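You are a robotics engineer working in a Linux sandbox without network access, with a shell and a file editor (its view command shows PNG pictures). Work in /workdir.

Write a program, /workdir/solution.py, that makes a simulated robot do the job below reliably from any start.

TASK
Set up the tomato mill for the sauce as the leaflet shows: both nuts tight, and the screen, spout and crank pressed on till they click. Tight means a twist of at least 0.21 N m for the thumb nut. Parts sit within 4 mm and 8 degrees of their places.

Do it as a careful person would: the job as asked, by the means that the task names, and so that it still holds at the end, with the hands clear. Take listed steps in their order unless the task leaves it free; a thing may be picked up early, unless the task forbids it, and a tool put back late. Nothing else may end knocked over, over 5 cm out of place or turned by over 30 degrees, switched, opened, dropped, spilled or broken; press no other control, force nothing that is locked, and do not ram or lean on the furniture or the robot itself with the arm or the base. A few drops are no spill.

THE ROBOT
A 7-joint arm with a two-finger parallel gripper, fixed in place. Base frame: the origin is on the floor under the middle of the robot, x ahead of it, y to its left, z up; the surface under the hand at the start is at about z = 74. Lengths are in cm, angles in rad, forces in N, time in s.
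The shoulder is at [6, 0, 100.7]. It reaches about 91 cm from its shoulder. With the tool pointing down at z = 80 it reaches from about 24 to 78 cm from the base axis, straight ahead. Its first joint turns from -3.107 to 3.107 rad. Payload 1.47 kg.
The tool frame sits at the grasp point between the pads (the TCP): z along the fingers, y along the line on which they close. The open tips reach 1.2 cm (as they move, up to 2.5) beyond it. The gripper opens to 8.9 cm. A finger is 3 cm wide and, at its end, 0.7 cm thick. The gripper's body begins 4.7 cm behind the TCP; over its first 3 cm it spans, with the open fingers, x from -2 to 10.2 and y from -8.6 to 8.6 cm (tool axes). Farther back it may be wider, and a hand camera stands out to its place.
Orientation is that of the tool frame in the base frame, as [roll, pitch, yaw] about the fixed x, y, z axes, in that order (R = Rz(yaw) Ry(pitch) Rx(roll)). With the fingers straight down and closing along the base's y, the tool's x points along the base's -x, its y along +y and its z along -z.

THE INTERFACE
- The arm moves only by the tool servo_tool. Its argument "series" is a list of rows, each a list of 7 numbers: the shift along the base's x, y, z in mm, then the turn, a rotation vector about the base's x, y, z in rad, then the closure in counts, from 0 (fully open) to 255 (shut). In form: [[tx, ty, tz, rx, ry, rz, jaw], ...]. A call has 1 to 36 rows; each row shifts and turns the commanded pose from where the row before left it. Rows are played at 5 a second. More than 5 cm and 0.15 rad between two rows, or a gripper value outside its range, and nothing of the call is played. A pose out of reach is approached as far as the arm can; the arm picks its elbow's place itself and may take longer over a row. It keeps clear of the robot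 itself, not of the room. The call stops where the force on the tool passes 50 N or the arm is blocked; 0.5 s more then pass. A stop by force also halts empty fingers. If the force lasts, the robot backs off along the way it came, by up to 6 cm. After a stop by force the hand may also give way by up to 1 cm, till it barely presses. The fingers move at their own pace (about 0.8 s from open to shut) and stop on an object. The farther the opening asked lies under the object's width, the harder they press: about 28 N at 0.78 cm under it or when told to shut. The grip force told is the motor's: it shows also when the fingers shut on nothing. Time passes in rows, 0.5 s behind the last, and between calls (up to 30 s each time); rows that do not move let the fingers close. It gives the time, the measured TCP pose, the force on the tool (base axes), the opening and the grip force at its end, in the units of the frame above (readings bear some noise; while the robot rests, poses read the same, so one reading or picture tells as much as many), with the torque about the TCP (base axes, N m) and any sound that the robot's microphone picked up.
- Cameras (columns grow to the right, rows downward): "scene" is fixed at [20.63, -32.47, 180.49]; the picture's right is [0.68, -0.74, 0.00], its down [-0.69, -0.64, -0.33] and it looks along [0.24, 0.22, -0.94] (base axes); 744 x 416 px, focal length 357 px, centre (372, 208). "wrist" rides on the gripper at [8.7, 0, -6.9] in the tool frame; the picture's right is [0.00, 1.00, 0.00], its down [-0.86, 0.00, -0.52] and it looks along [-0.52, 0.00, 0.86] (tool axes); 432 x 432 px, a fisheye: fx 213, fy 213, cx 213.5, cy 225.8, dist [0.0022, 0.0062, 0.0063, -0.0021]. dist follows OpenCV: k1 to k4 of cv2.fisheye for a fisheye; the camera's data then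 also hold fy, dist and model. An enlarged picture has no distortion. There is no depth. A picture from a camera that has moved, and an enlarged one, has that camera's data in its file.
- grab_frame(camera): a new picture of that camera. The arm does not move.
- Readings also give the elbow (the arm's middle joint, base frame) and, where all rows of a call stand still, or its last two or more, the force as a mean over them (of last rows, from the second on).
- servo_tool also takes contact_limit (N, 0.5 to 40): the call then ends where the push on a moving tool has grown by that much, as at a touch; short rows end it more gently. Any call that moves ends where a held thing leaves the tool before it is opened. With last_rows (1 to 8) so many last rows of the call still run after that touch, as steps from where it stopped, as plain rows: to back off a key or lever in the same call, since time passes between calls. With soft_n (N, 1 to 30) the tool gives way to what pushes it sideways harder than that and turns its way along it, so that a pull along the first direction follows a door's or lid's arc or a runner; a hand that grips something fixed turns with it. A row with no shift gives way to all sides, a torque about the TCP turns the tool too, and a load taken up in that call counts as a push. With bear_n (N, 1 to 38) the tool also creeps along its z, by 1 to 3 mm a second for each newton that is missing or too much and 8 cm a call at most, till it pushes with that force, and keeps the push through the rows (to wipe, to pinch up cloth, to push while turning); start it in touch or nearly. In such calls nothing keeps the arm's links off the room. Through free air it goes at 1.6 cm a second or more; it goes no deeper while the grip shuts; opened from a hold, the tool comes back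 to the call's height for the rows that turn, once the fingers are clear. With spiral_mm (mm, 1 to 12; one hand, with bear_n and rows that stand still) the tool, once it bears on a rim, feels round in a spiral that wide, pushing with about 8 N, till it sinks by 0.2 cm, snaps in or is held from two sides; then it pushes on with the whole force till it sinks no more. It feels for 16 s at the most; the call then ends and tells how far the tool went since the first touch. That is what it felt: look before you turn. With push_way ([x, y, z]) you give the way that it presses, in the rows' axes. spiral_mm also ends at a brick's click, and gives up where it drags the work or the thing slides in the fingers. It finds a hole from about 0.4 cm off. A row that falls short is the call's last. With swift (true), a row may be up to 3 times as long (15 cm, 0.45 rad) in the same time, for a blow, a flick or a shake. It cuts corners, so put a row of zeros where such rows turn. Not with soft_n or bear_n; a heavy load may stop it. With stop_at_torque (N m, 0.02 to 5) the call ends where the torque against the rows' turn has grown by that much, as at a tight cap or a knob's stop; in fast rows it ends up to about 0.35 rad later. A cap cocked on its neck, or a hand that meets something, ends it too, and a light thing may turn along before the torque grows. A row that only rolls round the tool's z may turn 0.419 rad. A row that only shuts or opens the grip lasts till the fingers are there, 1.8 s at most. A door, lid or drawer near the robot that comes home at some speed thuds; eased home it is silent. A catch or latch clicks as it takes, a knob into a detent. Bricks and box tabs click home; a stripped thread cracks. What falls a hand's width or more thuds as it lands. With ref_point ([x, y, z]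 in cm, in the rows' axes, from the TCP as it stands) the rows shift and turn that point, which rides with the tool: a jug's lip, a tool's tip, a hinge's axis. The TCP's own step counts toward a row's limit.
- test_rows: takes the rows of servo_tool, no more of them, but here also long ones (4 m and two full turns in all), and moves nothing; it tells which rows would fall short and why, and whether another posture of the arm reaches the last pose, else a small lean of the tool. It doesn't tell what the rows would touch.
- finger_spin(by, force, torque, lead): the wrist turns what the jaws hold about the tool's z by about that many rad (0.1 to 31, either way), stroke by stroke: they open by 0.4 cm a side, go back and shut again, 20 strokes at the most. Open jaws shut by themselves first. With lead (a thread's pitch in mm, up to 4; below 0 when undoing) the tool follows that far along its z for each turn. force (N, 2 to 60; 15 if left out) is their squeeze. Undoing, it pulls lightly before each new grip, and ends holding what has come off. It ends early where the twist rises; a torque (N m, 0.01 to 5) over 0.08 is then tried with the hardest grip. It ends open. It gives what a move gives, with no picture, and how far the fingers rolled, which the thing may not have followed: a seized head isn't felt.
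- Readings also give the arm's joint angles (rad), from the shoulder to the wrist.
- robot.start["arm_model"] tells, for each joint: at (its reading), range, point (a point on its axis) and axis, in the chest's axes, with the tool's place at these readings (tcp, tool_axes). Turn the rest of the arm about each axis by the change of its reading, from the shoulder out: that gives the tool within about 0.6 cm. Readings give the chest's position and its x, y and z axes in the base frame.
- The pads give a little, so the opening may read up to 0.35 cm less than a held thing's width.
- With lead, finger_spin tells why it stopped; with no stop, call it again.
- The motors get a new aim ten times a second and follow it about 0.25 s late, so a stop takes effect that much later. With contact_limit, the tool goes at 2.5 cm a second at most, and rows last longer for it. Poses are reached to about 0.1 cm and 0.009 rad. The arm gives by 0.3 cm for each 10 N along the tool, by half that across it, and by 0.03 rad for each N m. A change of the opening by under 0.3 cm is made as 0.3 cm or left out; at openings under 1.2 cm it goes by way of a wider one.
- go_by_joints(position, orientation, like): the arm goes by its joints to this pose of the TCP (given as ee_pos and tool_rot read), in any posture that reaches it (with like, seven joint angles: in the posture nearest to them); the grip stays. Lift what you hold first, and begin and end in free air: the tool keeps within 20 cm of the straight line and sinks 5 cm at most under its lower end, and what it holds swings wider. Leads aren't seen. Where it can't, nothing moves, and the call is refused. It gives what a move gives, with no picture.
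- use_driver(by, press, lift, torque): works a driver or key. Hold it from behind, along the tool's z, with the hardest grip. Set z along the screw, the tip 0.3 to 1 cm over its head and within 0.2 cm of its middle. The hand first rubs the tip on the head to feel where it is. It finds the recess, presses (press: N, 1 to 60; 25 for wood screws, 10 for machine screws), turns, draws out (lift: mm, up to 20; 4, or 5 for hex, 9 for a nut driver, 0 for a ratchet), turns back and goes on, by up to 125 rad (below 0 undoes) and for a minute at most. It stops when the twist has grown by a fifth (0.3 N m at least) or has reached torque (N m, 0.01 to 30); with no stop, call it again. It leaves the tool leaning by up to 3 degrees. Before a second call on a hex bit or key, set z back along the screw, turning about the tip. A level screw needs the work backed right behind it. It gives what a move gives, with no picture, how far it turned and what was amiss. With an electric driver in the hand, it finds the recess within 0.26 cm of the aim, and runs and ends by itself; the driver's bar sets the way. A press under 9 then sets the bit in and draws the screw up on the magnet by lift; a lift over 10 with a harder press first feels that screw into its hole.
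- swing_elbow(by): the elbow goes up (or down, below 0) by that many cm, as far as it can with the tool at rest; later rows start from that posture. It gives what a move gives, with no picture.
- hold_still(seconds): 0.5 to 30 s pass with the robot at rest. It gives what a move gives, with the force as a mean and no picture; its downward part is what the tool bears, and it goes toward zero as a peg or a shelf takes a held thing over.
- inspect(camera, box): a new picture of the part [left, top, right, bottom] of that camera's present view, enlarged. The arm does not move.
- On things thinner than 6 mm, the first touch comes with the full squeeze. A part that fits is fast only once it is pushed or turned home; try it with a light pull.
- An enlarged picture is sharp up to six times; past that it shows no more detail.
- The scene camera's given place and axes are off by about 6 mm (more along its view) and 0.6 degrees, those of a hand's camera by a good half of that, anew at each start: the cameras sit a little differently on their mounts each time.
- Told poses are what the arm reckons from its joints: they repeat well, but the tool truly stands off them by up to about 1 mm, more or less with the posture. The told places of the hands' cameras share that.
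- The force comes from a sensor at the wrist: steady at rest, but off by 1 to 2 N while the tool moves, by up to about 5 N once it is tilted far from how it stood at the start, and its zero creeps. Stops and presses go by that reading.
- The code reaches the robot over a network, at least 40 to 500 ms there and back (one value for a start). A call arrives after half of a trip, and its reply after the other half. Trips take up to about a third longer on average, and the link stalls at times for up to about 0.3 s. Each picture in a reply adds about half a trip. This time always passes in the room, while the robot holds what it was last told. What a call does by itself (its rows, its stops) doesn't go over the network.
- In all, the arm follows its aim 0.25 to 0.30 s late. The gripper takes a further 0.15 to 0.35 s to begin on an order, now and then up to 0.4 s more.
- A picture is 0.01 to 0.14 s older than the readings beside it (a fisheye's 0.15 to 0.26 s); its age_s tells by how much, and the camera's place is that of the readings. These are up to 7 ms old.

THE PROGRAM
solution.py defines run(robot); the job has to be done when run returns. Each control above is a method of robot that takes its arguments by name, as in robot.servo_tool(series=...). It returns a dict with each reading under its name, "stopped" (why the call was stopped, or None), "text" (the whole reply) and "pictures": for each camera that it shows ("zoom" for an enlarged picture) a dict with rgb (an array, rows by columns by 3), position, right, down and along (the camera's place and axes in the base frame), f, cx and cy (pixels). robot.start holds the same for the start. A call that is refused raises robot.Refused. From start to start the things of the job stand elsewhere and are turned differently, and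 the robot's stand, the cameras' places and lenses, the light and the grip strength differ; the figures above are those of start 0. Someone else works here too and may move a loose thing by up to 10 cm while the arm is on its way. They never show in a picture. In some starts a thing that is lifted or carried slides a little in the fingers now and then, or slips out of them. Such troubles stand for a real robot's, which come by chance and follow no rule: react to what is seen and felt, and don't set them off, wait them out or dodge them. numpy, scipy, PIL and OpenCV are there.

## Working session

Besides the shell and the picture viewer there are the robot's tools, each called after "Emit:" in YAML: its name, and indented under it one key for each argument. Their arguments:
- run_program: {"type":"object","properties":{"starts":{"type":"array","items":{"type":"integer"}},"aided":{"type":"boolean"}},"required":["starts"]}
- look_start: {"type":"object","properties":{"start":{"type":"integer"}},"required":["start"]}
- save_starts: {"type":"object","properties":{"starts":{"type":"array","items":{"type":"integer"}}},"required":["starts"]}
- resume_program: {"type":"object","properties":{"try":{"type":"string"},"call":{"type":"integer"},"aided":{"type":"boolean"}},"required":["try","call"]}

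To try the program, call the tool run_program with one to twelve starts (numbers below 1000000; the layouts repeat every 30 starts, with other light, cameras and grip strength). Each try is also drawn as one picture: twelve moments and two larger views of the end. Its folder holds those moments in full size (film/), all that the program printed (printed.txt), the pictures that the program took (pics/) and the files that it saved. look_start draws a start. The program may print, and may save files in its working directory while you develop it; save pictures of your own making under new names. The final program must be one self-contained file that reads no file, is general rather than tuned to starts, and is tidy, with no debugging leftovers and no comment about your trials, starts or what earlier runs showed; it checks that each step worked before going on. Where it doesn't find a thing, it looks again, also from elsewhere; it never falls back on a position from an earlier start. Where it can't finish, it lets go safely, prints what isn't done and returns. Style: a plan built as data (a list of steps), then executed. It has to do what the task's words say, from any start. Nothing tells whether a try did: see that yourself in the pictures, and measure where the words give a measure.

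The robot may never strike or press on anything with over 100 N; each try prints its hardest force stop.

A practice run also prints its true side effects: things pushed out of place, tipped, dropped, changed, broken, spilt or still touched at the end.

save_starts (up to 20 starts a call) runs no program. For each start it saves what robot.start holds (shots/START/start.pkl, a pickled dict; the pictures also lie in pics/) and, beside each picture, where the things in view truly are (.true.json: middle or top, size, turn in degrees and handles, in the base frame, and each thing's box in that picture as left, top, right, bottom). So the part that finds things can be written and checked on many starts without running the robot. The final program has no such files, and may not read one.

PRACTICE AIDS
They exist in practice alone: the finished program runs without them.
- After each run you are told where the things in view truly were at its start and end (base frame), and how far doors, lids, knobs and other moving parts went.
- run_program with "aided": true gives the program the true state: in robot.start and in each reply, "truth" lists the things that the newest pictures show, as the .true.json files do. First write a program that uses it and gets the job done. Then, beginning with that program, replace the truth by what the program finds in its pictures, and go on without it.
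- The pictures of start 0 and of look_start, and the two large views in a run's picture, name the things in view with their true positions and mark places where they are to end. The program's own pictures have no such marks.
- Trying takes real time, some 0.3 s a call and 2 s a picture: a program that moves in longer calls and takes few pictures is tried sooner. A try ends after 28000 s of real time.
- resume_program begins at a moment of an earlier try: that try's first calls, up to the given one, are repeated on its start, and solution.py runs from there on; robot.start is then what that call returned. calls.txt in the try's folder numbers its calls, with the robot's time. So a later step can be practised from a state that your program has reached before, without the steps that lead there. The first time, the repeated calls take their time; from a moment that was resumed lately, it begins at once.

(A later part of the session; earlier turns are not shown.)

```bash
cd /workdir/dev; ./sumry ../runs/032_start{2,3,4,6,26,18}; ./lg ../runs/032_start18/log.txt | sed -n '/step crank/,$p' | cut -c1-200
```

```text
## ../runs/032_start2
bowl 0.92 [-0.09 0.03 -0.04 0 0 1.83];TROUBLE ('the cup is not where it was', 'cup');cup 0.89 [-0.04 0.02 -0.02 0 0 0.27];housing 0.87 [-0.01 0.09 0.07 0 0 0];tw 0.34;far nut 0.77 [0.01 0 0.08 0 0 0];tw 0.36;near nut 0.82 [0.01 0.01 0.11 0 0 0];worm 0.77 [0.05 -0.01 -0.1 2.32 0 -0.01];screen 0.78 [-0.04 -0.01 -0.03 0 0 0];spout 0.78 [0.02 0 0.08 0 0 0];bush 0.74 [0.05 -0.02 -0.06 -0.1 0 0];crank 0.53 [0.09 0.01 0.01 0.01 0.02 -0.01];hopper 0.86 [0.01 0.06 -0.13 0 0 2.09];pusher 0.53 [-0.01 0.04 0.01 0 0 -1.31];ALL DONE;
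## ../runs/032_start3
bowl 0.88 [0.03 0.04 -0.08 0 0 0.79];cup 0.87 [0.04 0.02 -0.11 0 0 0];housing 0.66 [0.01 0.08 0.03 0 0 0];tw 0.38;far nut 0.62 [0.03 0 0.08 0 0 0];tw 0.41;near nut 0.77 [0.02 0.01 0.12 0 0 0];worm 0.73 [0.04 -0.01 -0.07 1.89 0.01 -0.01];screen 0.66 [-0.03 0 0 0 0 0];spout 0.76 [-0.01 -0.01 0.06 -0.2 0 0];bush 0.73 [0.05 -0.01 -0.06 0 0 0];PARKED pusher [38. 28.01 74.] yaw 0.0;crank 0.51 [0.01 0.01 0.04 0.01 0 0];hopper 0.82 [0.04 0.05 -0.07 0 0 1.31];pusher 0.45 [0.04 -0.05 -0.01 0 0 0.52];ALL DONE;
## ../runs/032_start4
bowl 0.90 [-0.14 0.04 -0.05 0 0 0.78];cup 0.85 [-0.01 0.05 -0.03 0 0 -0.26];housing 0.85 [-0.01 0.11 0.05 0 0 0];tw 0.42;far nut 0.72 [0.01 0.01 0.1 0 0 0];tw 0.44;near nut 0.80 [0.01 0.02 0.13 0 0 0];worm 0.76 [0.07 0.01 -0.06 1.99 0 -0.01];screen 0.74 [-0.03 -0.01 -0.02 0.01 0 0];spout 0.78 [0.02 0 0.08 -0.11 0 0];bush 0.72 [0.07 -0.04 -0.05 0 0 0];PARKED crank [14.84 52.52 75.2] yaw 30.0;PARKED pusher [33.99 35.99 74.] yaw 0.0;crank 0.44 [-0.02 -0.03 -0.02 0.01 0.02 -0.01];hopper 0.80 [0.03 0.04 -0.1 0 0 1.05];TROUBLE ('the pusher is not seen in the hand', 'pusher');
## ../runs/032_start6
bowl 0.88 [0.03 0.04 -0.09 0 0 2.62];cup 0.88 [0.07 0 -0.09 0 0 1.31];housing 0.70 [0.03 -0.02 0.04 0 0 0];tw 0.43;far nut 0.63 [0.01 -0.01 0.08 0 0 0];tw 0.39;near nut 0.73 [0.02 0 0.13 0 0 0];worm 0.73 [0.07 0.01 -0.07 1.88 0 -0.01];screen 0.73 [-0.03 0 -0.01 0 0 0];spout 0.75 [0 -0.01 0.09 -0.2 0 0];bush 0.71 [0.06 -0.03 -0.05 -0.1 0 0];PARKED pusher [30 -40 74.] yaw 0.0;crank 0.45 [0.07 -0.02 0 0 0.01 0];hopper 0.84 [0 0.06 -0.11 0 0 2.61];pusher 0.45 [0.04 0.01 -0.04 0 0 -0.52];ALL DONE;
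## ../runs/032_start26
bowl 0.90 [0 0.03 -0.04 0 0 0.53];cup 0.86 [-0.05 0.02 -0.1 0 0 -0.52];housing 0.70 [0.04 0.08 0.04 0 0 0];tw 0.46;far nut 0.71 [0.05 -0.01 0.1 0 0 0];tw 0.37;near nut 0.81 [0.05 0 0.11 0 0 0];worm 0.75 [0.07 0.01 -0.08 1.93 0 -0.01];screen 0.74 [-0.01 0 0 0 0 0];spout 0.80 [-0.02 -0.01 0.07 -0.1 0 0];PARKED pusher [21.99 48. 74.] yaw 0.0;bush 0.74 [0.05 -0.03 -0.03 -0.1 0 0];PARKED crank [10.49 59. 75.2] yaw 90.0;PARKED pusher [25.99 56. 74.] yaw 0.0; REFUSED go_by_joints it found no way there; nothing moved;crank 0.53 [0.04 0 0 0.01 0.01 0];hopper 0.85 [0.05 0.05 -0.09 0 0 1.31];pusher 0.47 [0.01 0 -0.02 0 0 -1.84];ALL DONE;
## ../runs/032_start18
bowl 0.92 [-0.01 0.02 -0.02 0 0 1.57];cup 0.86 [-0.02 -0.01 0 0 0 1.83];housing 0.85 [0.04 0.05 0.06 0 0 0];tw 0.42;far nut 0.74 [0.03 0.01 0.11 0 0 0];tw 0.35;near nut 0.77 [0.01 0.02 0.13 0 0 0];worm 0.75 [0.07 0.01 -0.06 1.95 0 0];screen 0.73 [-0.03 0 -0.02 0 0 0];spout 0.71 [0.03 0.01 0.09 -0.01 0 0];bush 0.74 [0.07 -0.04 -0.05 0 0 0];PARKED crank [34.84 44.54 75.2] yaw 30.0;TROUBLE ('the crank did not click', 'crank');
== step crank
 #411 servo t886 [50.83 40.49 96.6] F [-0.1 -0.4 -0.6] T [0.06 0. 0.] w 8.89 
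 #412 go_by t889 [29.59 60.91 88.97] F [-0.1 -0.3 -0.6] T [0.07 -0.01 0.] w 8.89 [1.26 0.54 -0.05 1.6 -0.1 0.79 0.5] 
 #413 hold_ t890 [29.61 60.92 88.98] F [0.1 -0.5 -0.5] T [0.08 0.03 0.] w 8.89 
 fit90 crank share 0.81 [35.5 64.65 77.] yaw -44.9 moved [-0.03 -0.01 0.01] [-0.01 0.01 -0.23] 0.1s
 #415 servo t894 [0.93 1.01 -5.58] CL5 [30.65 61.9 83.49] F [-0.4 -0.3 -0.4] T [0.05 -0.03 -0.02] w 8.89 
 fit91 crank share 0.82 [35.49 64.67 77.01] yaw -44.9 moved [-0.03 0.01 0.01] [-0.09 0.19 -0.03] 0.1s
 #417 servo t896 [30.64 61.91 83.45] F [-0.1 -0.3 -0.5] T [0.04 0. -0.01] w 1.63 
 #418 servo t898 [0.75 0.78 -4.35] CL5 [31.32 62.72 79.17] F [-0.3 -0.4 -0.2] T [0.07 -0.02 -0.02] w 1.63 
 #419 servo t900 [31.31 62.72 79.16] F [-0.3 -0.4 -0.4] T [0.08 -0.03 -0.01] w 0.68 
 #420 servo t901 [-0.12 -0.13 1.49] [31.22 62.55 80.61] F [-0.3 -0.6 -1.2] T [0.09 -0.05 0.] w 0.68 
 #421 servo t902 [-0.37 -0.38 4.47] [30.8 62.18 85.09] F [-0.4 -0.4 -1.1] T [0.06 -0.06 -0.03] w 0.68 
 #422 go_by t904 [30.83 62.16 91.29] F [-0.7 0. -0.9] T [0. -0.11 -0.06] w 0.68 [1.24 0.57 -0.03 1.48 -0.11 0.88 0.49] 
 #423 go_by t907 [37.05 37.38 91.29] F [-0.1 -0.1 -1.2] T [0.03 0.01 -0.01] w 0.68 [0.74 0.07 0.05 2.14 0.3 0.89 -1.49] 
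 #424 go_by t908 [36.97 37.43 88.92] F [-0.5 -0.8 -1.3] T [0.12 -0.02 -0.02] w 0.68 [0.74 0.11 0.06 2.17 0.31 0.81 -1.51] 
 #425 hold_ t909 [37.03 37.47 89.01] F [-0.5 -0.5 -1.1] T [0.08 -0.03 -0.03] w 0.68 
 fit92 crank share 0.68 [36.24 42.06 86.94] yaw 30.1 moved [0.02 0.03 -0.04] [-0. 0.22 -0.02] 0.1s
TRUTH crank err [-0.02 -0.03 -0.01] tilt 90 c [34.7, 37.2, 86.9]
 #427 servo t914 [-1.42 2.51 -8.72] CL4 [35.65 39.92 80.25] F [-0.2 -0.2 -0.9] T [0.03 -0.01 -0.02] w 0.68 
 #428 servo t918 [0. 0. -3.4] CL3 [35.7 39.94 77.27] F [-0.5 -0.7 0.2] T [0.02 -0.07 -0.04] w 0.68 stopped in row 18: TOUCH
PARKED crank [34.84 44.54 75.2] yaw 30.0
 #429 servo t919 [35.7 39.94 77.27] F [-0.6 -0.4 -0.3] T [0.05 -0.05 -0.03] w 1.71 
 #430 servo t921 [0.46 -0.83 3.89] [36.13 39.04 81.17] F [-0.4 -0.4 -0.8] T [0.07 -0.01 -0.03] w 1.71 
 #431 servo t922 [0.46 -0.83 3.89] [36.64 38.23 85.07] F [-0.4 -0.4 -0.8] T [0.07 -0.03 -0.04] w 1.71 
 #432 servo t924 [36.6 38.25 85.09] F [-0.4 -0.4 -0.7] T [0.07 -0.01 -0.03] w 8.89 
 #433 go_by t927 [32.55 43.69 85.76] F [-0.4 -0.8 -0.6] T [0.09 -0.03 -0.02] w 8.89 [1.05 0.37 -0.02 1.86 -0.01 1.06 0.43] 
 #434 go_by t930 [31.39 47.35 88.98] F [-0.4 -0.5 -0.9] T [0.01 -0.05 0.02] w 8.89 [1.27 0.56 -0.04 1.51 -0.36 1.43 2.4] 
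 #435 hold_ t932 [31.42 47.34 88.99] F [-0.2 -0.4 -0.8] T [0. -0.04 0.01] w 8.89 
 fit93 crank share 0.76 [34.93 44.51 75.19] yaw 29.9 moved [0.06 -0.07 -0.01] [0.12 -0.22 -0.13] 0.0s
 #437 servo t936 [2.25 -3.82 -7.86] CL5 [33.7 43.59 81.17] F [-0.5 -0.6 -0.4] T [0.04 -0.07 0.04] w 8.89 
 fit94 crank share 0.77 [34.93 44.51 75.19] yaw 29.8 moved [-0. -0. -0.01] [0.15 0.05 -0.04] 0.0s
 #439 servo t938 [33.65 43.55 81.18] F [-0.3 -0.6 -0.6] T [0.03 -0.03 0.02] w 1.60 
 #440 servo t941 [1.1 -1.88 -3.95] CL5 [34.79 41.68 77.16] F [-0.4 -0.3 -0.7] T [-0.03 -0.05 0.03] w 1.60 
 #441 servo t943 [34.78 41.69 77.18] F [-0.4 -0.3 -0.6] T [-0.04 -0.08 0.03] w 0.72 
 #442 servo t944 [-0.19 0.32 1.45] [34.58 41.96 78.69] F [-0.7 -0.3 -1.5] T [-0.01 -0.1 0.03] w 0.72 
 #443 servo t946 [-0.56 0.97 4.36] [33.95 42.94 83.02] F [-0.3 -0.2 -1.5] T [0. -0.04 0.01] w 0.68 
 #444 go_by t947 [33.95 42.99 91.28] F [-0.3 0.1 -1.] T [-0.02 -0.04 0.] w 0.68 [1.23 0.42 -0.07 1.66 -0.38 1.39 2.34] 
 #445 go_by t950 [40.5 41.12 94.45] F [-0.4 -0.4 -1.1] T [0.01 -0.06 0.02] w 0.68 [1.15 0.21 0.02 2.03 -1.02 1.08 0.72] 
 #446 go_by t953 [36.2 41.81 93.74] F [-0.2 -0.4 -1.6] T [0.03 -0.1 0.03] w 0.68 [1.05 -0.01 0.11 2.4 -1.64 0.75 -0.91] 
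 #447 go_by t954 [47.66 44.81 84.17] F [-0.6 -0.4 -1.3] T [0.03 -0.1 0.01] w 0.68 [0.98 0.44 -0.03 2.08 -1.99 0.64 -0.66] 
 #448 hold_ t955 [47.63 44.81 84.19] F [-0.6 -0.4 -1.4] T [0.03 -0.1 0.01] w 0.68 
 fit95 crank share 0.31 [49.99 43.82 86.46] yaw -74.8 moved [0.07 -0.05 0.03] [0.04 -0.19 0.07] 0.0s
TRUTH crank err [-0.09 -0.01 0.41] tilt 90 c [49.1, 47.5, 82.6]
 fit96 bowl+cup+housing+nut+nut+worm+screen+spout+bush share 0.74 [0.06 -0.09 0.04] yaw -0.1 moved [0.03 0. 0.01] [-0.1 -0.05 -0.07] 0.2s
 #451 servo t957 [0.04 0.05 0.08] [47.7 44.92 84.29] F [-0.6 -0.4 -1.1] T [0.03 -0.07 0.01] w 0.68 
 #452 servo t961 [0.78 -2.85 0.01] CL5 [48.45 42. 84.34] F [-0.9 0.7 -1.] T [0.01 -0.1 0.07] w 0.68 
 #453 servo t962 [48.39 42.01 84.3] F [-0.5 -0.2 -0.9] T [0.02 -0.05 0.] w 1.71 
 #454 servo t964 [-3.33 -0.89 2.02] [45.06 41.08 86.28] F [-0.2 -0.4 -0.5] T [0.04 -0.05 0.02] w 1.71 
 #455 servo t965 [-3.33 -0.89 2.02] [41.66 40.18 88.27] F [-0.3 -0.4 -0.6] T [0.04 -0.07 0.] w 1.71 
 #456 servo t966 [41.73 40.16 88.3] F [-0.4 -0.4 -0.6] T [0.04 -0.08 0.02] w 3.80 
 #457 go_by t968 [41.74 40.14 94.22] F [-0.4 -0.5 -0.5] T [0.02 -0.07 0.03] w 3.80 [0.99 0.01 0.01 2.36 -1.75 0.63 -0.93] 
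 #458 go_by t969 [53.99 39.16 98.73] F [-0.5 -0.4 -0.5] T [0.02 -0.07 0.05] w 3.80 [0.93 0.36 -0. 1.72 -0.97 1.07 -0.15] 
 #459 go_by t971 [49.98 43.87 95.34] F [-0.1 -0.4 -0.4] T [0.03 0.03 -0.01] w 3.80 [0.85 0.7 0.02 1.08 -0.22 1.51 0.63] 
 #460 hold_ t972 [49.98 43.86 95.34] F [-0.1 -0.4 -0.4] T [0.04 0.02 -0.01] w 3.80 
 #461 servo t975 [0.34 -1.25 -5.04] CL5 [50.33 42.59 90.28] F [-0.2 -0.2 -0.4] T [0.02 0. -0.01] w 3.80 
 #462 servo t976 [0.05 -0.19 -0.77] CL5 [50.34 42.45 89.53] F [-0.2 -0.4 -0.4] T [0.02 0. -0.01] w 3.80 
 #463 servo t977 [-0. -0. -0.3] [50.35 42.48 89.3] F [-0.4 -0.4 1.2] T [-0.01 -0.07 0.] w 3.80 
 #464 servo t978 [-0. -0. -0.29] [50.38 42.52 89.26] F [-1.4 -0.9 5.5] T [-0.15 -0.09 -0.02] w 3.84 
 #465 servo t979 [-0. -0. -0.2] [50.41 42.53 89.25] F [-2.3 -1.8 7.3] T [-0.21 -0.08 -0.04] w 3.88 
 #466 servo t980 [-0. -0. -0.17] [50.4 42.54 89.24] F [-2. -1.2 9.8] T [-0.25 -0.09 -0.04] w 3.88 
 #467 servo t981 [-0. -0. -0.12] [50.4 42.55 89.23] F [-2.4 -1.4 11.1] T [-0.32 -0.1 -0.04] w 3.91 
 #468 servo t982 [-0. -0. -0.09] [50.41 42.56 89.23] F [-3.8 -1.4 12.6] T [-0.35 -0.08 -0.08] w 3.91 
 #469 servo t983 [-0. -0. -0.06] [50.41 42.58 89.22] F [-3.4 -2.2 13.9] T [-0.38 -0.09 -0.08] w 3.91 
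 #470 servo t984 [0.12 -0.43 0.07] [50.54 42.21 89.28] F [-4. -1.8 13.2] T [-0.31 -0.04 -0.1] w 3.69 
 #471 hold_ t985 [50.54 42.21 89.27] F [-4. -1.8 13.3] T [-0.31 -0.04 -0.1] w 3.69 
x 0.419 0.625 [0.34 -4.15 13.7] [[-2.42, 0.1, -0.09], [1.15, 0.07, 0.84]] False
 #472 servo t987 [0.04 -0.14 0.06] [50.54 42.12 89.35] F [-4.5 -1.6 13.9] T [-0.33 -0.06 -0.1] w 3.27 
 #473 hold_ t988 [50.54 42.12 89.35] F [-4.4 -1.6 13.8] T [-0.32 -0.05 -0.09] w 3.27 
x 0.099 0.205 [0.04 -4.48 14.2] [[-2.13, 0.07, 0.01], [1.04, 0.07, 0.82]] False
 #474 servo t989 [0.04 -0.15 0.06] [50.59 42.03 89.4] F [-4.2 -1.1 13.1] T [-0.32 -0.04 -0.09] w 3.00 
 #475 hold_ t990 [50.59 42.03 89.4] F [-4.4 -1. 13.1] T [-0.31 -0.07 -0.08] w 3.00 
x -0.221 -0.065 [-0.54 -4.32 13.5] [[-1.89, 0.08, 0.08], [1.02, 0.08, 0.83]] False
 #476 servo t992 [0.04 -0.15 0.05] [50.6 41.87 89.48] F [-4.3 -0.8 14.] T [-0.31 -0.02 -0.08] w 2.58 
 #477 hold_ t993 [50.61 41.86 89.48] F [-4.3 -0.8 14.] T [-0.32 -0.02 -0.09] w 2.58 
x -0.541 -0.485 [-0.7 -4.17 14.4] [[-1.51, 0.07, 0.19], [0.99, 0.07, 0.84]] False
 #478 servo t994 [-0.08 0.29 -0.] [50.59 42.01 89.48] F [-4.1 -2.6 14.1] T [-0.37 -0.03 -0.07] w 2.58 
 #479 servo t995 [-0.08 0.29 1.52] [50.45 42.21 89.97] F [-0.4 -0.4 -0.1] T [0.06 -0.02 -0.01] w 2.47 
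 #480 servo t996 [-0.26 0.96 3.87] [50.22 43.15 93.83] F [-0.5 -0.1 -0.4] T [-0.01 -0.04 0.01] w 2.47 
 #481 servo t998 [-0.26 0.96 3.87] [49.92 44.07 97.69] F [-0.9 -0.3 -0.7] T [0. -0.1 0.02] w 2.47 
TROUBLE ('the crank did not click', 'crank')
 #482 hold_ t999 [49.94 44.09 97.76] F [-0.7 -0.1 -0.5] T [-0.01 -0.07 0.01] w 2.47 
== state t at call 483
```

```bash
cd /workdir; wc -l dev/src/*.py; ls runs | tail -12
```

```text
   17 dev/src/0_head.py
  191 dev/src/1_geom.py
  140 dev/src/2_models.py
  303 dev/src/3_see.py
  165 dev/src/4_arm.py
  127 dev/src/5_bench.py
  118 dev/src/6_survey.py
   94 dev/src/7_grip.py
  500 dev/src/8_work.py
  109 dev/src/9_dbg.py
 1764 total
030_start3
030_start4
030_start5
030_start6
031_start2
031_start4
032_start18
032_start2
032_start26
032_start3
032_start4
032_start6
```

```bash
cd /workdir/dev; cat src/0_head.py src/1_geom.py src/2_models.py
```

```text
"""Sets up the tomato mill as its leaflet shows.

Every part is found by matching a model of its edges to pictures from the hand camera, gripped,
measured again in the fingers, brought to its seat under a force limit and checked there.
Lengths are in cm, angles in rad, forces in N. A pose is a 4 x 4 matrix.
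"""
from copy import copy
from dataclasses import dataclass
from itertools import product

import cv2
import numpy as np
from scipy.spatial import Delaunay, cKDTree
from scipy.spatial.transform import Rotation

EX, EY, EZ = np.eye(3)
TABLE = 74.0
# ---------------------------------------------------------------- geometry

def unit(v):
    v = np.asarray(v, float)
    return v / np.linalg.norm(v, axis=-1, keepdims=True)


def cross(a, b):
    return np.array([a[1] * b[2] - a[2] * b[1], a[2] * b[0] - a[0] * b[2], a[0] * b[1] - a[1] * b[0]])


def across(axis):
    u = unit(cross(axis, (0.3, 0.5, 0.8)))
    return u, cross(axis, u)


def turn(vector):
    return cv2.Rodrigues(np.array(vector, float))[0]


def turn_of(matrix):
    return Rotation.from_matrix(matrix).as_rotvec()


def squared(axes):
    """The rotation that has three rounded axes for its columns."""
    return Rotation.from_matrix(np.transpose(axes)).as_matrix()


def wrap(angle):
    return (angle + np.pi) % (2 * np.pi) - np.pi


def frame(place=(0, 0, 0), axes=None):
    pose = np.eye(4)
    pose[:3, 3] = place
    if axes is not None:
        pose[:3, :3] = axes
    return pose


def upright(x, y, z, yaw=0.0):
    return frame((x, y, z), turn(EZ * yaw))


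def inverse(pose):
    return frame(-pose[:3, :3].T @ pose[:3, 3], pose[:3, :3].T)


def carry(pose, points):
    return np.asarray(points, float) @ pose[:3, :3].T + pose[:3, 3]


def shifted(pose, shift):
    return frame(pose[:3, 3] + shift, pose[:3, :3])


def heading(pose):
    return np.arctan2(pose[1, 0], pose[0, 0])


def twist(step):
    return frame(step[:3], turn(step[3:]))


def twist_of(pose):
    return np.r_[pose[:3, 3], turn_of(pose[:3, :3])]


class Shape:
    """A body of turned surfaces and blocks, which knows the edges that it shows to an eye."""

    def __init__(self):
        self.cones, self.blocks, self.rims, self.flanks, self.bars, self.curves = [], [], [], [], [], []

    def lathe(self, origin, axis, profile):
        """Profile rows: (along, radius, marks); 'o' draws the circle, '-' the flank to the next row."""
        origin, axis = np.array(origin, float), np.array(axis, float)
        for i, (t, r, marks) in enumerate(profile):
            if "o" in marks:
                self.rims.append((origin + t * axis, axis, r))
            if i + 1 < len(profile):
                cone = (origin, axis, t, r, *profile[i + 1][:2])
                self.cones.append(cone)
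                if "-" in marks:
                    self.flanks.append(cone)
        return self

    def block(self, low, high, faces=""):
        """Faces whose borders are drawn: X, Y, Z for the high side, x, y, z for the low one."""
        ends = np.array([low, high], float)
        self.blocks.append(ends)
        for face in faces:
            k = "xyz".index(face.lower())
            corners = np.empty((4, 3))
            corners[:, k] = ends[int(face.isupper()), k]
            corners[:, (k + 1) % 3] = ends[[0, 1, 1, 0], (k + 1) % 3]
            corners[:, (k + 2) % 3] = ends[[0, 0, 1, 1], (k + 2) % 3]
            self.bars += [(corners[i], corners[i - 1]) for i in range(4)]
        return self

    @property
    def length(self):
        """Of all its edges together."""
        return (sum(2 * np.pi * r for _, _, r in self.rims) + sum(2 * abs(cone[4] - cone[2]) for cone in self.flanks)
                + sum(np.linalg.norm(b - a) for a, b in self.bars) + sum(length for _, length in self.curves))

    def skin(self, gap=0.4):
        """Points all over the surface."""
        def steps(a, b):
            return np.linspace(a, b, int(abs(b - a) / gap) + 2)

        points = []
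        for origin, axis, t0, r0, t1, r1 in self.cones:
            u, v = across(axis)
            for s in np.linspace(0, 1, int(np.hypot(t1 - t0, r1 - r0) / gap) + 2):
                r = r0 + s * (r1 - r0)
                a = np.linspace(0, 2 * np.pi, int(2 * np.pi * r / gap) + 3)[1:, None]
                points.append(origin + (t0 + s * (t1 - t0)) * axis + r * (np.cos(a) * u + np.sin(a) * v))
        for low, high in self.blocks:
            grid = np.stack(np.meshgrid(*map(steps, low, high)), -1).reshape(-1, 3)
            points.append(grid[((grid == low) | (grid == high)).any(1)])
        return np.vstack(points)

    def edges(self, eye, gap):
        """Points on the edges that the body itself leaves in view, and their tangents."""
        points, tangents, nudges = [], [], []

        def spread(length, least):
            count = max(least, int(length / gap))
            return (np.arange(count)[:, None] + 0.5) / count

        def line(a, b, nudge):
            s = spread(np.linalg.norm(b - a), 2)
            points.append(a + s * (b - a))
            tangents.append(unit(b - a) + 0 * s)
            nudges.append(nudge + 0 * s)

        for centre, axis, r in self.rims:
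            u, v = across(axis)
            a = 2 * np.pi * spread(2 * np.pi * r, 10)
            points.append(centre + r * (np.cos(a) * u + np.sin(a) * v))
            tangents.append(np.cos(a) * v - np.sin(a) * u)
            nudges.append(0 * points[-1])
        for origin, axis, t0, r0, t1, r1 in self.flanks:
            height = (eye - origin) @ axis
            out = eye - origin - height * axis
            away = np.linalg.norm(out) + 1e-6
            cos = (r0 + (r1 - r0) / (t1 - t0) * (height - t0)) / away
            for side in (-1, 1):
                c = np.clip(cos, -1, 1)
                radial = (c * out + side * np.sqrt(1 - c * c) * cross(axis, out)) / away
                nudge = radial * (0.04 if abs(cos) < 1 else -0.3)
                line(origin + t0 * axis + r0 * radial, origin + t1 * axis + r1 * radial, nudge)
        for a, b in self.bars:
            line(a, b, np.zeros(3))
        for curve, length in self.curves:
            s = spread(length, 12)[:, 0]
            points.append(curve(s))
            tangents.append(unit(curve(s + 1e-4) - points[-1]))
            nudges.append(0 * points[-1])
        points, tangents = np.vstack(points), np.vstack(tangents)
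        seen = ~self.hides(points + np.vstack(nudges), eye)
        return points[seen], tangents[seen]

    def hides(self, points, eye, margin=0.0):
        """Which of the points this body hides from the eye."""
        far = np.linalg.norm(eye - points, axis=1)
        way = (eye - points) / far[:, None]
        hidden = np.zeros(len(points), bool)
        with np.errstate(divide="ignore", invalid="ignore"):
            for low, high in self.blocks:
                a, b = (low - margin - points) / way, (high + margin - points) / way
                enter, leave = np.minimum(a, b).max(1), np.maximum(a, b).min(1)
                hidden |= (leave - np.maximum(enter, 0) > 0.03) & (enter < far)
            for origin, axis, t0, r0, t1, r1 in self.cones:
                h, dh = (points - origin) @ axis, way @ axis
                p, d = points - origin - np.outer(h, axis), way - np.outer(dh, axis)
                if abs(t1 - t0) < 1e-6:
                    s = (t0 - h) / dh
                    r = np.linalg.norm(p + s[:, None] * d, axis=1)
                    hidden |= (s > 0.03) & (s < far) & (r > min(r0, r1)) & (r < max(r0, r1) + margin)
                    continue
                slope = (r1 - r0) / (t1 - t0)
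                r, dr = r0 + margin + slope * (h - t0), slope * dh
                a, b, c = (d * d).sum(1) - dr * dr, (p * d).sum(1) - r * dr, (p * p).sum(1) - r * r
                root = np.sqrt(b * b - a * c)
                for s in ((-b - root) / a, (root - b) / a):
                    t = h + s * dh
                    hidden |= (s > 0.03) & (s < far) & (t > min(t0, t1)) & (t < max(t0, t1))
        return hidden
# ---------------------------------------------------------------- the things
# Parts that go on the mill's axis have x along it, toward the bowls. The others have z up.

ORIGIN = (0, 0, 0)


def base_shape():
    shape = Shape().block((-4.97, -6.17, 0), (22.76, 6.17, 1.19), "Z").block((-2.29, -7.29, 8.4), (2.29, 7.29, 9.0), "Z")
    shape.lathe(ORIGIN, EZ, [(1.2, 3.05, ""), (1.45, 3.05, "o"), (2.4, 1.73, "-"), (8.4, 1.73, "")])
    for side in (-1, 1):
        shape.lathe((0, 5.8 * side, 0), EZ, [(9.0, 0.28, "-"), (10.97, 0.28, "o"), (10.97, 0, "")])
        for x in (-3.8, 21.6):
            shape.lathe((x, 5.0 * side, 0), EZ, [(1.2, 0.39, ""), (1.5, 0.39, "o"), (1.5, 0, "")])
    for x, r in ((8.7, 4.28), (18.3, 2.56)):
        shape.lathe((x, 0, 0), EZ, [(1.2, r + 0.42, ""), (1.7, r + 0.42, ""), (1.7, r, ""), (1.21, r, "o")])
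    return shape


def housing_shape():
    shape = Shape().block((-2.38, -7.39, -3.5), (2.38, 7.39, -2.92), "Z")
    for side in (-1, 1):
        shape.lathe((0, 5.8 * side, 0), EZ, [(-2.91, 0.38, "o")])
    shape.lathe(ORIGIN, EX, [(-4.4, 0.6, ""), (-6.2, 0.6, ""), (-6.2, 1.29, "o-"), (-4.4, 1.29, ""), (-4.4, 2.9, "o-"),
                             (4.0, 2.9, "o"), (4.0, 2.6, "o"), (3.6, 2.42, ""), (-3.2, 2.42, ""), (-3.2, 0.6, "")])
    return shape.lathe(ORIGIN, EZ, [(1.6, 2.4, "-"), (5.2, 2.4, "o"), (5.2, 2.11, "o"), (2.0, 2.11, "")])


def worm_shape():
    def flight(offset):
        def curve(s):
            t, a = 0.6 + 14.4 * s, 14.4 * np.pi * s
            r = np.interp(t, (7.24, 15.4), (2.33, 1.04))
            return np.column_stack([t + offset, r * np.cos(a), r * np.sin(a)])
        return curve, 80

    shape = Shape().lathe(ORIGIN, EX, [(-6.6, 0, ""), (-6.6, 0.4, "o"), (-6.45, 0.5, "-"), (0, 0.5, ""), (0, 2.33, "o"),
                                       (0.3, 2.33, "o"), (0.3, 2.2, ""), (7.24, 2.2, ""), (15.4, 0.9, ""),
                                       (15.4, 0.84, "-"), (16.4, 0.61, "o"), (16.4, 0, "")])
    shape.curves += [flight(-0.13), flight(0.13)]
    return shape


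def crank_shape():
    shape = Shape().block((-1.8, -0.7, -7.47), (-1.36, 0.7, -1.0), "yY")
    shape.lathe(ORIGIN, EX, [(-1.4, 0, ""), (-1.4, 0.55, ""), (-0.2, 0.55, ""), (0, 0.73, "o"), (0, 1.2, "o-"),
                             (-2.0, 1.2, "o"), (-2.0, 0, "")])
    return shape.lathe((0, 0, -7), EX, [(-1.8, 0.8, ""), (-2.4, 1.1, "-"), (-7.0, 1.1, ""), (-7.6, 0.8, "o"), (-7.6, 0, "")])


def pot_shape(r):
    return Shape().lathe(ORIGIN, EZ, [(0, 0, ""), (0, r - 0.52, "o-"), (1.6, r, "-"), (4.96, r, "o"), (4.96, r - 0.3, "o"),
                                      (1.6, r - 0.3, ""), (0.3, r - 0.8, ""), (0.3, 0, "")])


def holder_shape(length, breadth, cradles):
    shape = Shape().block((-length / 2, -breadth / 2, 0), (length / 2, breadth / 2, 0.65), "Z")
    for x, y, thick, wide, top in cradles:
        shape.block((x - thick / 2, y - wide / 2, 0.65), (x + thick / 2, y + wide / 2, top))
    return shape


SHAPES = {
    "base": base_shape(),
    "housing": housing_shape(),
    "worm": worm_shape(),
    "crank": crank_shape(),
    "bowl": pot_shape(4.5),
    "cup": pot_shape(2.8),
    "screen": Shape().lathe(ORIGIN, EX, [(10.8, 1.1, ""), (1.5, 2.5, ""), (1.5, 2.95, ""), (0, 3.07, "o"), (0, 3.4, "o-"),
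                                         (1.6, 3.4, "o"), (1.6, 2.77, "-"), (10.8, 1.4, "o-"), (12.4, 1.39, "o"),
                                         (12.4, 1.08, "o"), (10.8, 1.08, "")]),
    "spout": Shape().lathe(ORIGIN, EX, [(1.5, 1.0, ""), (1.5, 1.42, ""), (0, 1.53, "o"), (0, 1.8, "o"), (0.3, 1.8, "o-"),
                                        (0.9, 1.8, "o-"), (4.2, 1.8, "o"), (4.2, 1.0, ""), (1.5, 1.0, "")]),
    "bush": Shape().lathe(ORIGIN, EX, [(-0.55, 0.58, ""), (-0.75, 0.74, "o"), (-0.75, 1.1, "o-"), (0.75, 1.1, "o"),
                                       (0.75, 0.74, "o"), (0.55, 0.58, ""), (-0.55, 0.58, "")]),
    "hopper": Shape().lathe(ORIGIN, EZ, [(0, 1.68, "o"), (0, 2.0, ""), (1.6, 2.0, ""), (1.6, 2.6, ""), (5.55, 6.0, "o-"),
                                         (7.4, 6.0, "o"), (7.4, 5.64, "o"), (5.6, 5.64, ""), (1.8, 2.3, ""),
                                         (1.8, 1.68, "o"), (0, 1.68, "")]),
    "pusher": Shape().lathe(ORIGIN, EZ, [(0, 0, ""), (0, 1.43, "o-"), (2.4, 1.43, ""), (2.4, 2.1, "o"), (3.0, 2.1, "o"),
                                         (3.0, 1.19, "-"), (10.3, 1.22, ""), (10.82, 0.9, "o"), (10.82, 0, "")]),
    "nut": Shape().lathe(ORIGIN, EZ, [(0, 0.33, ""), (0, 1.2, ""), (0.5, 1.2, ""), (0.5, 1.3, ""), (1.6, 1.3, ""),
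                                      (2.0, 1.2, "o"), (2.0, 0.325, "o"), (0, 0.33, "")]),
    "rack": holder_shape(25, 15.9, [(-9.4, 4.55, 0.8, 1.8, 4.72), (0.6, 4.55, 0.8, 5.1, 3.75), (-10.7, -3.95, 0.8, 6.6, 3.2),
                                    (0.1, -3.95, 0.8, 3.3, 4.25), (5.2, -3.95, 0.8, 4.1, 4.03), (8.2, -3.95, 0.8, 4.1, 4.03)]),
    "rest": holder_shape(17, 10, [(6.2, 0, 1.2, 2.8, 2.4), (0.6, 3.5, 1.2, 3.0, 2.4), (-1.6, -3.5, 0.9, 2.8, 2.4),
                                  (-5.2, -3.5, 0.9, 2.8, 2.4)]),
    "leaflet": Shape().block((-21, 0, -0.2), (21, 30.5, 0), "Z"),
}
SKINS = {kind: shape.skin(1.0 if kind == "leaflet" else 0.4) for kind, shape in SHAPES.items()}
LEAFLET = frame((7, 21, 0), turn(EX * 1.055))

# Where parts lie on their holders.
CRADLED = {
    "rack": {"worm": frame((-5.4, 4.55, 4.98), turn(EX * 2.17)), "screen": frame((-11.5, -3.95, 5.1), turn(EY * 0.012)),
             "spout": frame((4.6, -3.95, 5.0))},
    "rest": {"crank": frame((1.4, 3.5, 3.05), turn(EX * -1.56)), "bush": frame((6.2, 0, 2.98))},
}
# How parts lie on the bare table, where they do not simply stand.
LYING = {"housing": frame((0, 0, 3.5)), "worm": frame((-4, 0, 2.33)), "crank": frame((3, 3.5, 1.2), turn(EX * -1.556)),
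         "screen": frame((-4, 0, 3.6), turn(EY * 0.184)), "spout": frame((-2.1, 0, 1.8)), "bush": frame((0, 0, 1.1))}


# ---------------------------------------------------------------- the hand

WIDEST, FINGER_BREADTH = 8.88, 3.0


def tip_reach(width):
    """How far the fingertips stand beyond the TCP; they swing on links."""
    return np.sqrt(5.5 ** 2 - (width / 2 - 0.89) ** 2) - 3.0


def hand_shape(width):
    tip, half = tip_reach(width), width / 2
    shape = Shape().block((-2, -5.3, -10), (2, 5.3, -4.7)).block((-4.5, -5.3, -24), (4.5, 5.3, -10))
    shape.block((-5.2, -1.7, -10.8), (-2, 1.7, -6.8))
    for side in (-1, 1):
        for x, inner, outer, back, front in ((1.5, 0, 0.75, 4.0, 0), (0.9, 0.3, 1.4, 4.0, 1.2), (0.9, 0.3, 2.3, 5.5, 2.8),
                                             (1.1, 0.3, 3.5, 7.5, 4.5), (1.1, 0, 4.6, 11, 6.5)):
            ys = sorted((side * (half + inner), side * (half + outer)))
            shape.block((-x, ys[0], tip - back), (x, ys[1], tip - front))
    return shape


CAMERA_BLOCKS = [np.array([(7.0, -1.8, -10.5), (10.6, 1.8, -5.8)]), np.array([(2, -1.8, -14), (12.5, 1.8, -7.7)])]


def hand_room(tool, width, cloud, most=3.0):
    """The least distance from the hand and its camera to the points or the table."""
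    blocks = np.array(hand_shape(width).blocks + CAMERA_BLOCKS)
    middle, half = blocks.mean(1), (blocks[:, 1] - blocks[:, 0]) / 2
    room = (carry(tool, middle)[:, 2] - half @ abs(tool[2, :3])).min() - TABLE
    points = carry(inverse(tool), cloud)
    points = points[((points > blocks[:, 0].min(0) - most) & (points < blocks[:, 1].max(0) + most)).all(1)]
    for m, h in zip(middle, half):
        out = abs(points - m) - h
        out = out[out.max(1) < most]
        if len(out):
            room = min(room, (np.linalg.norm(np.maximum(out, 0), axis=1) + np.minimum(out.max(1), 0)).min())
    return min(room, most)
```

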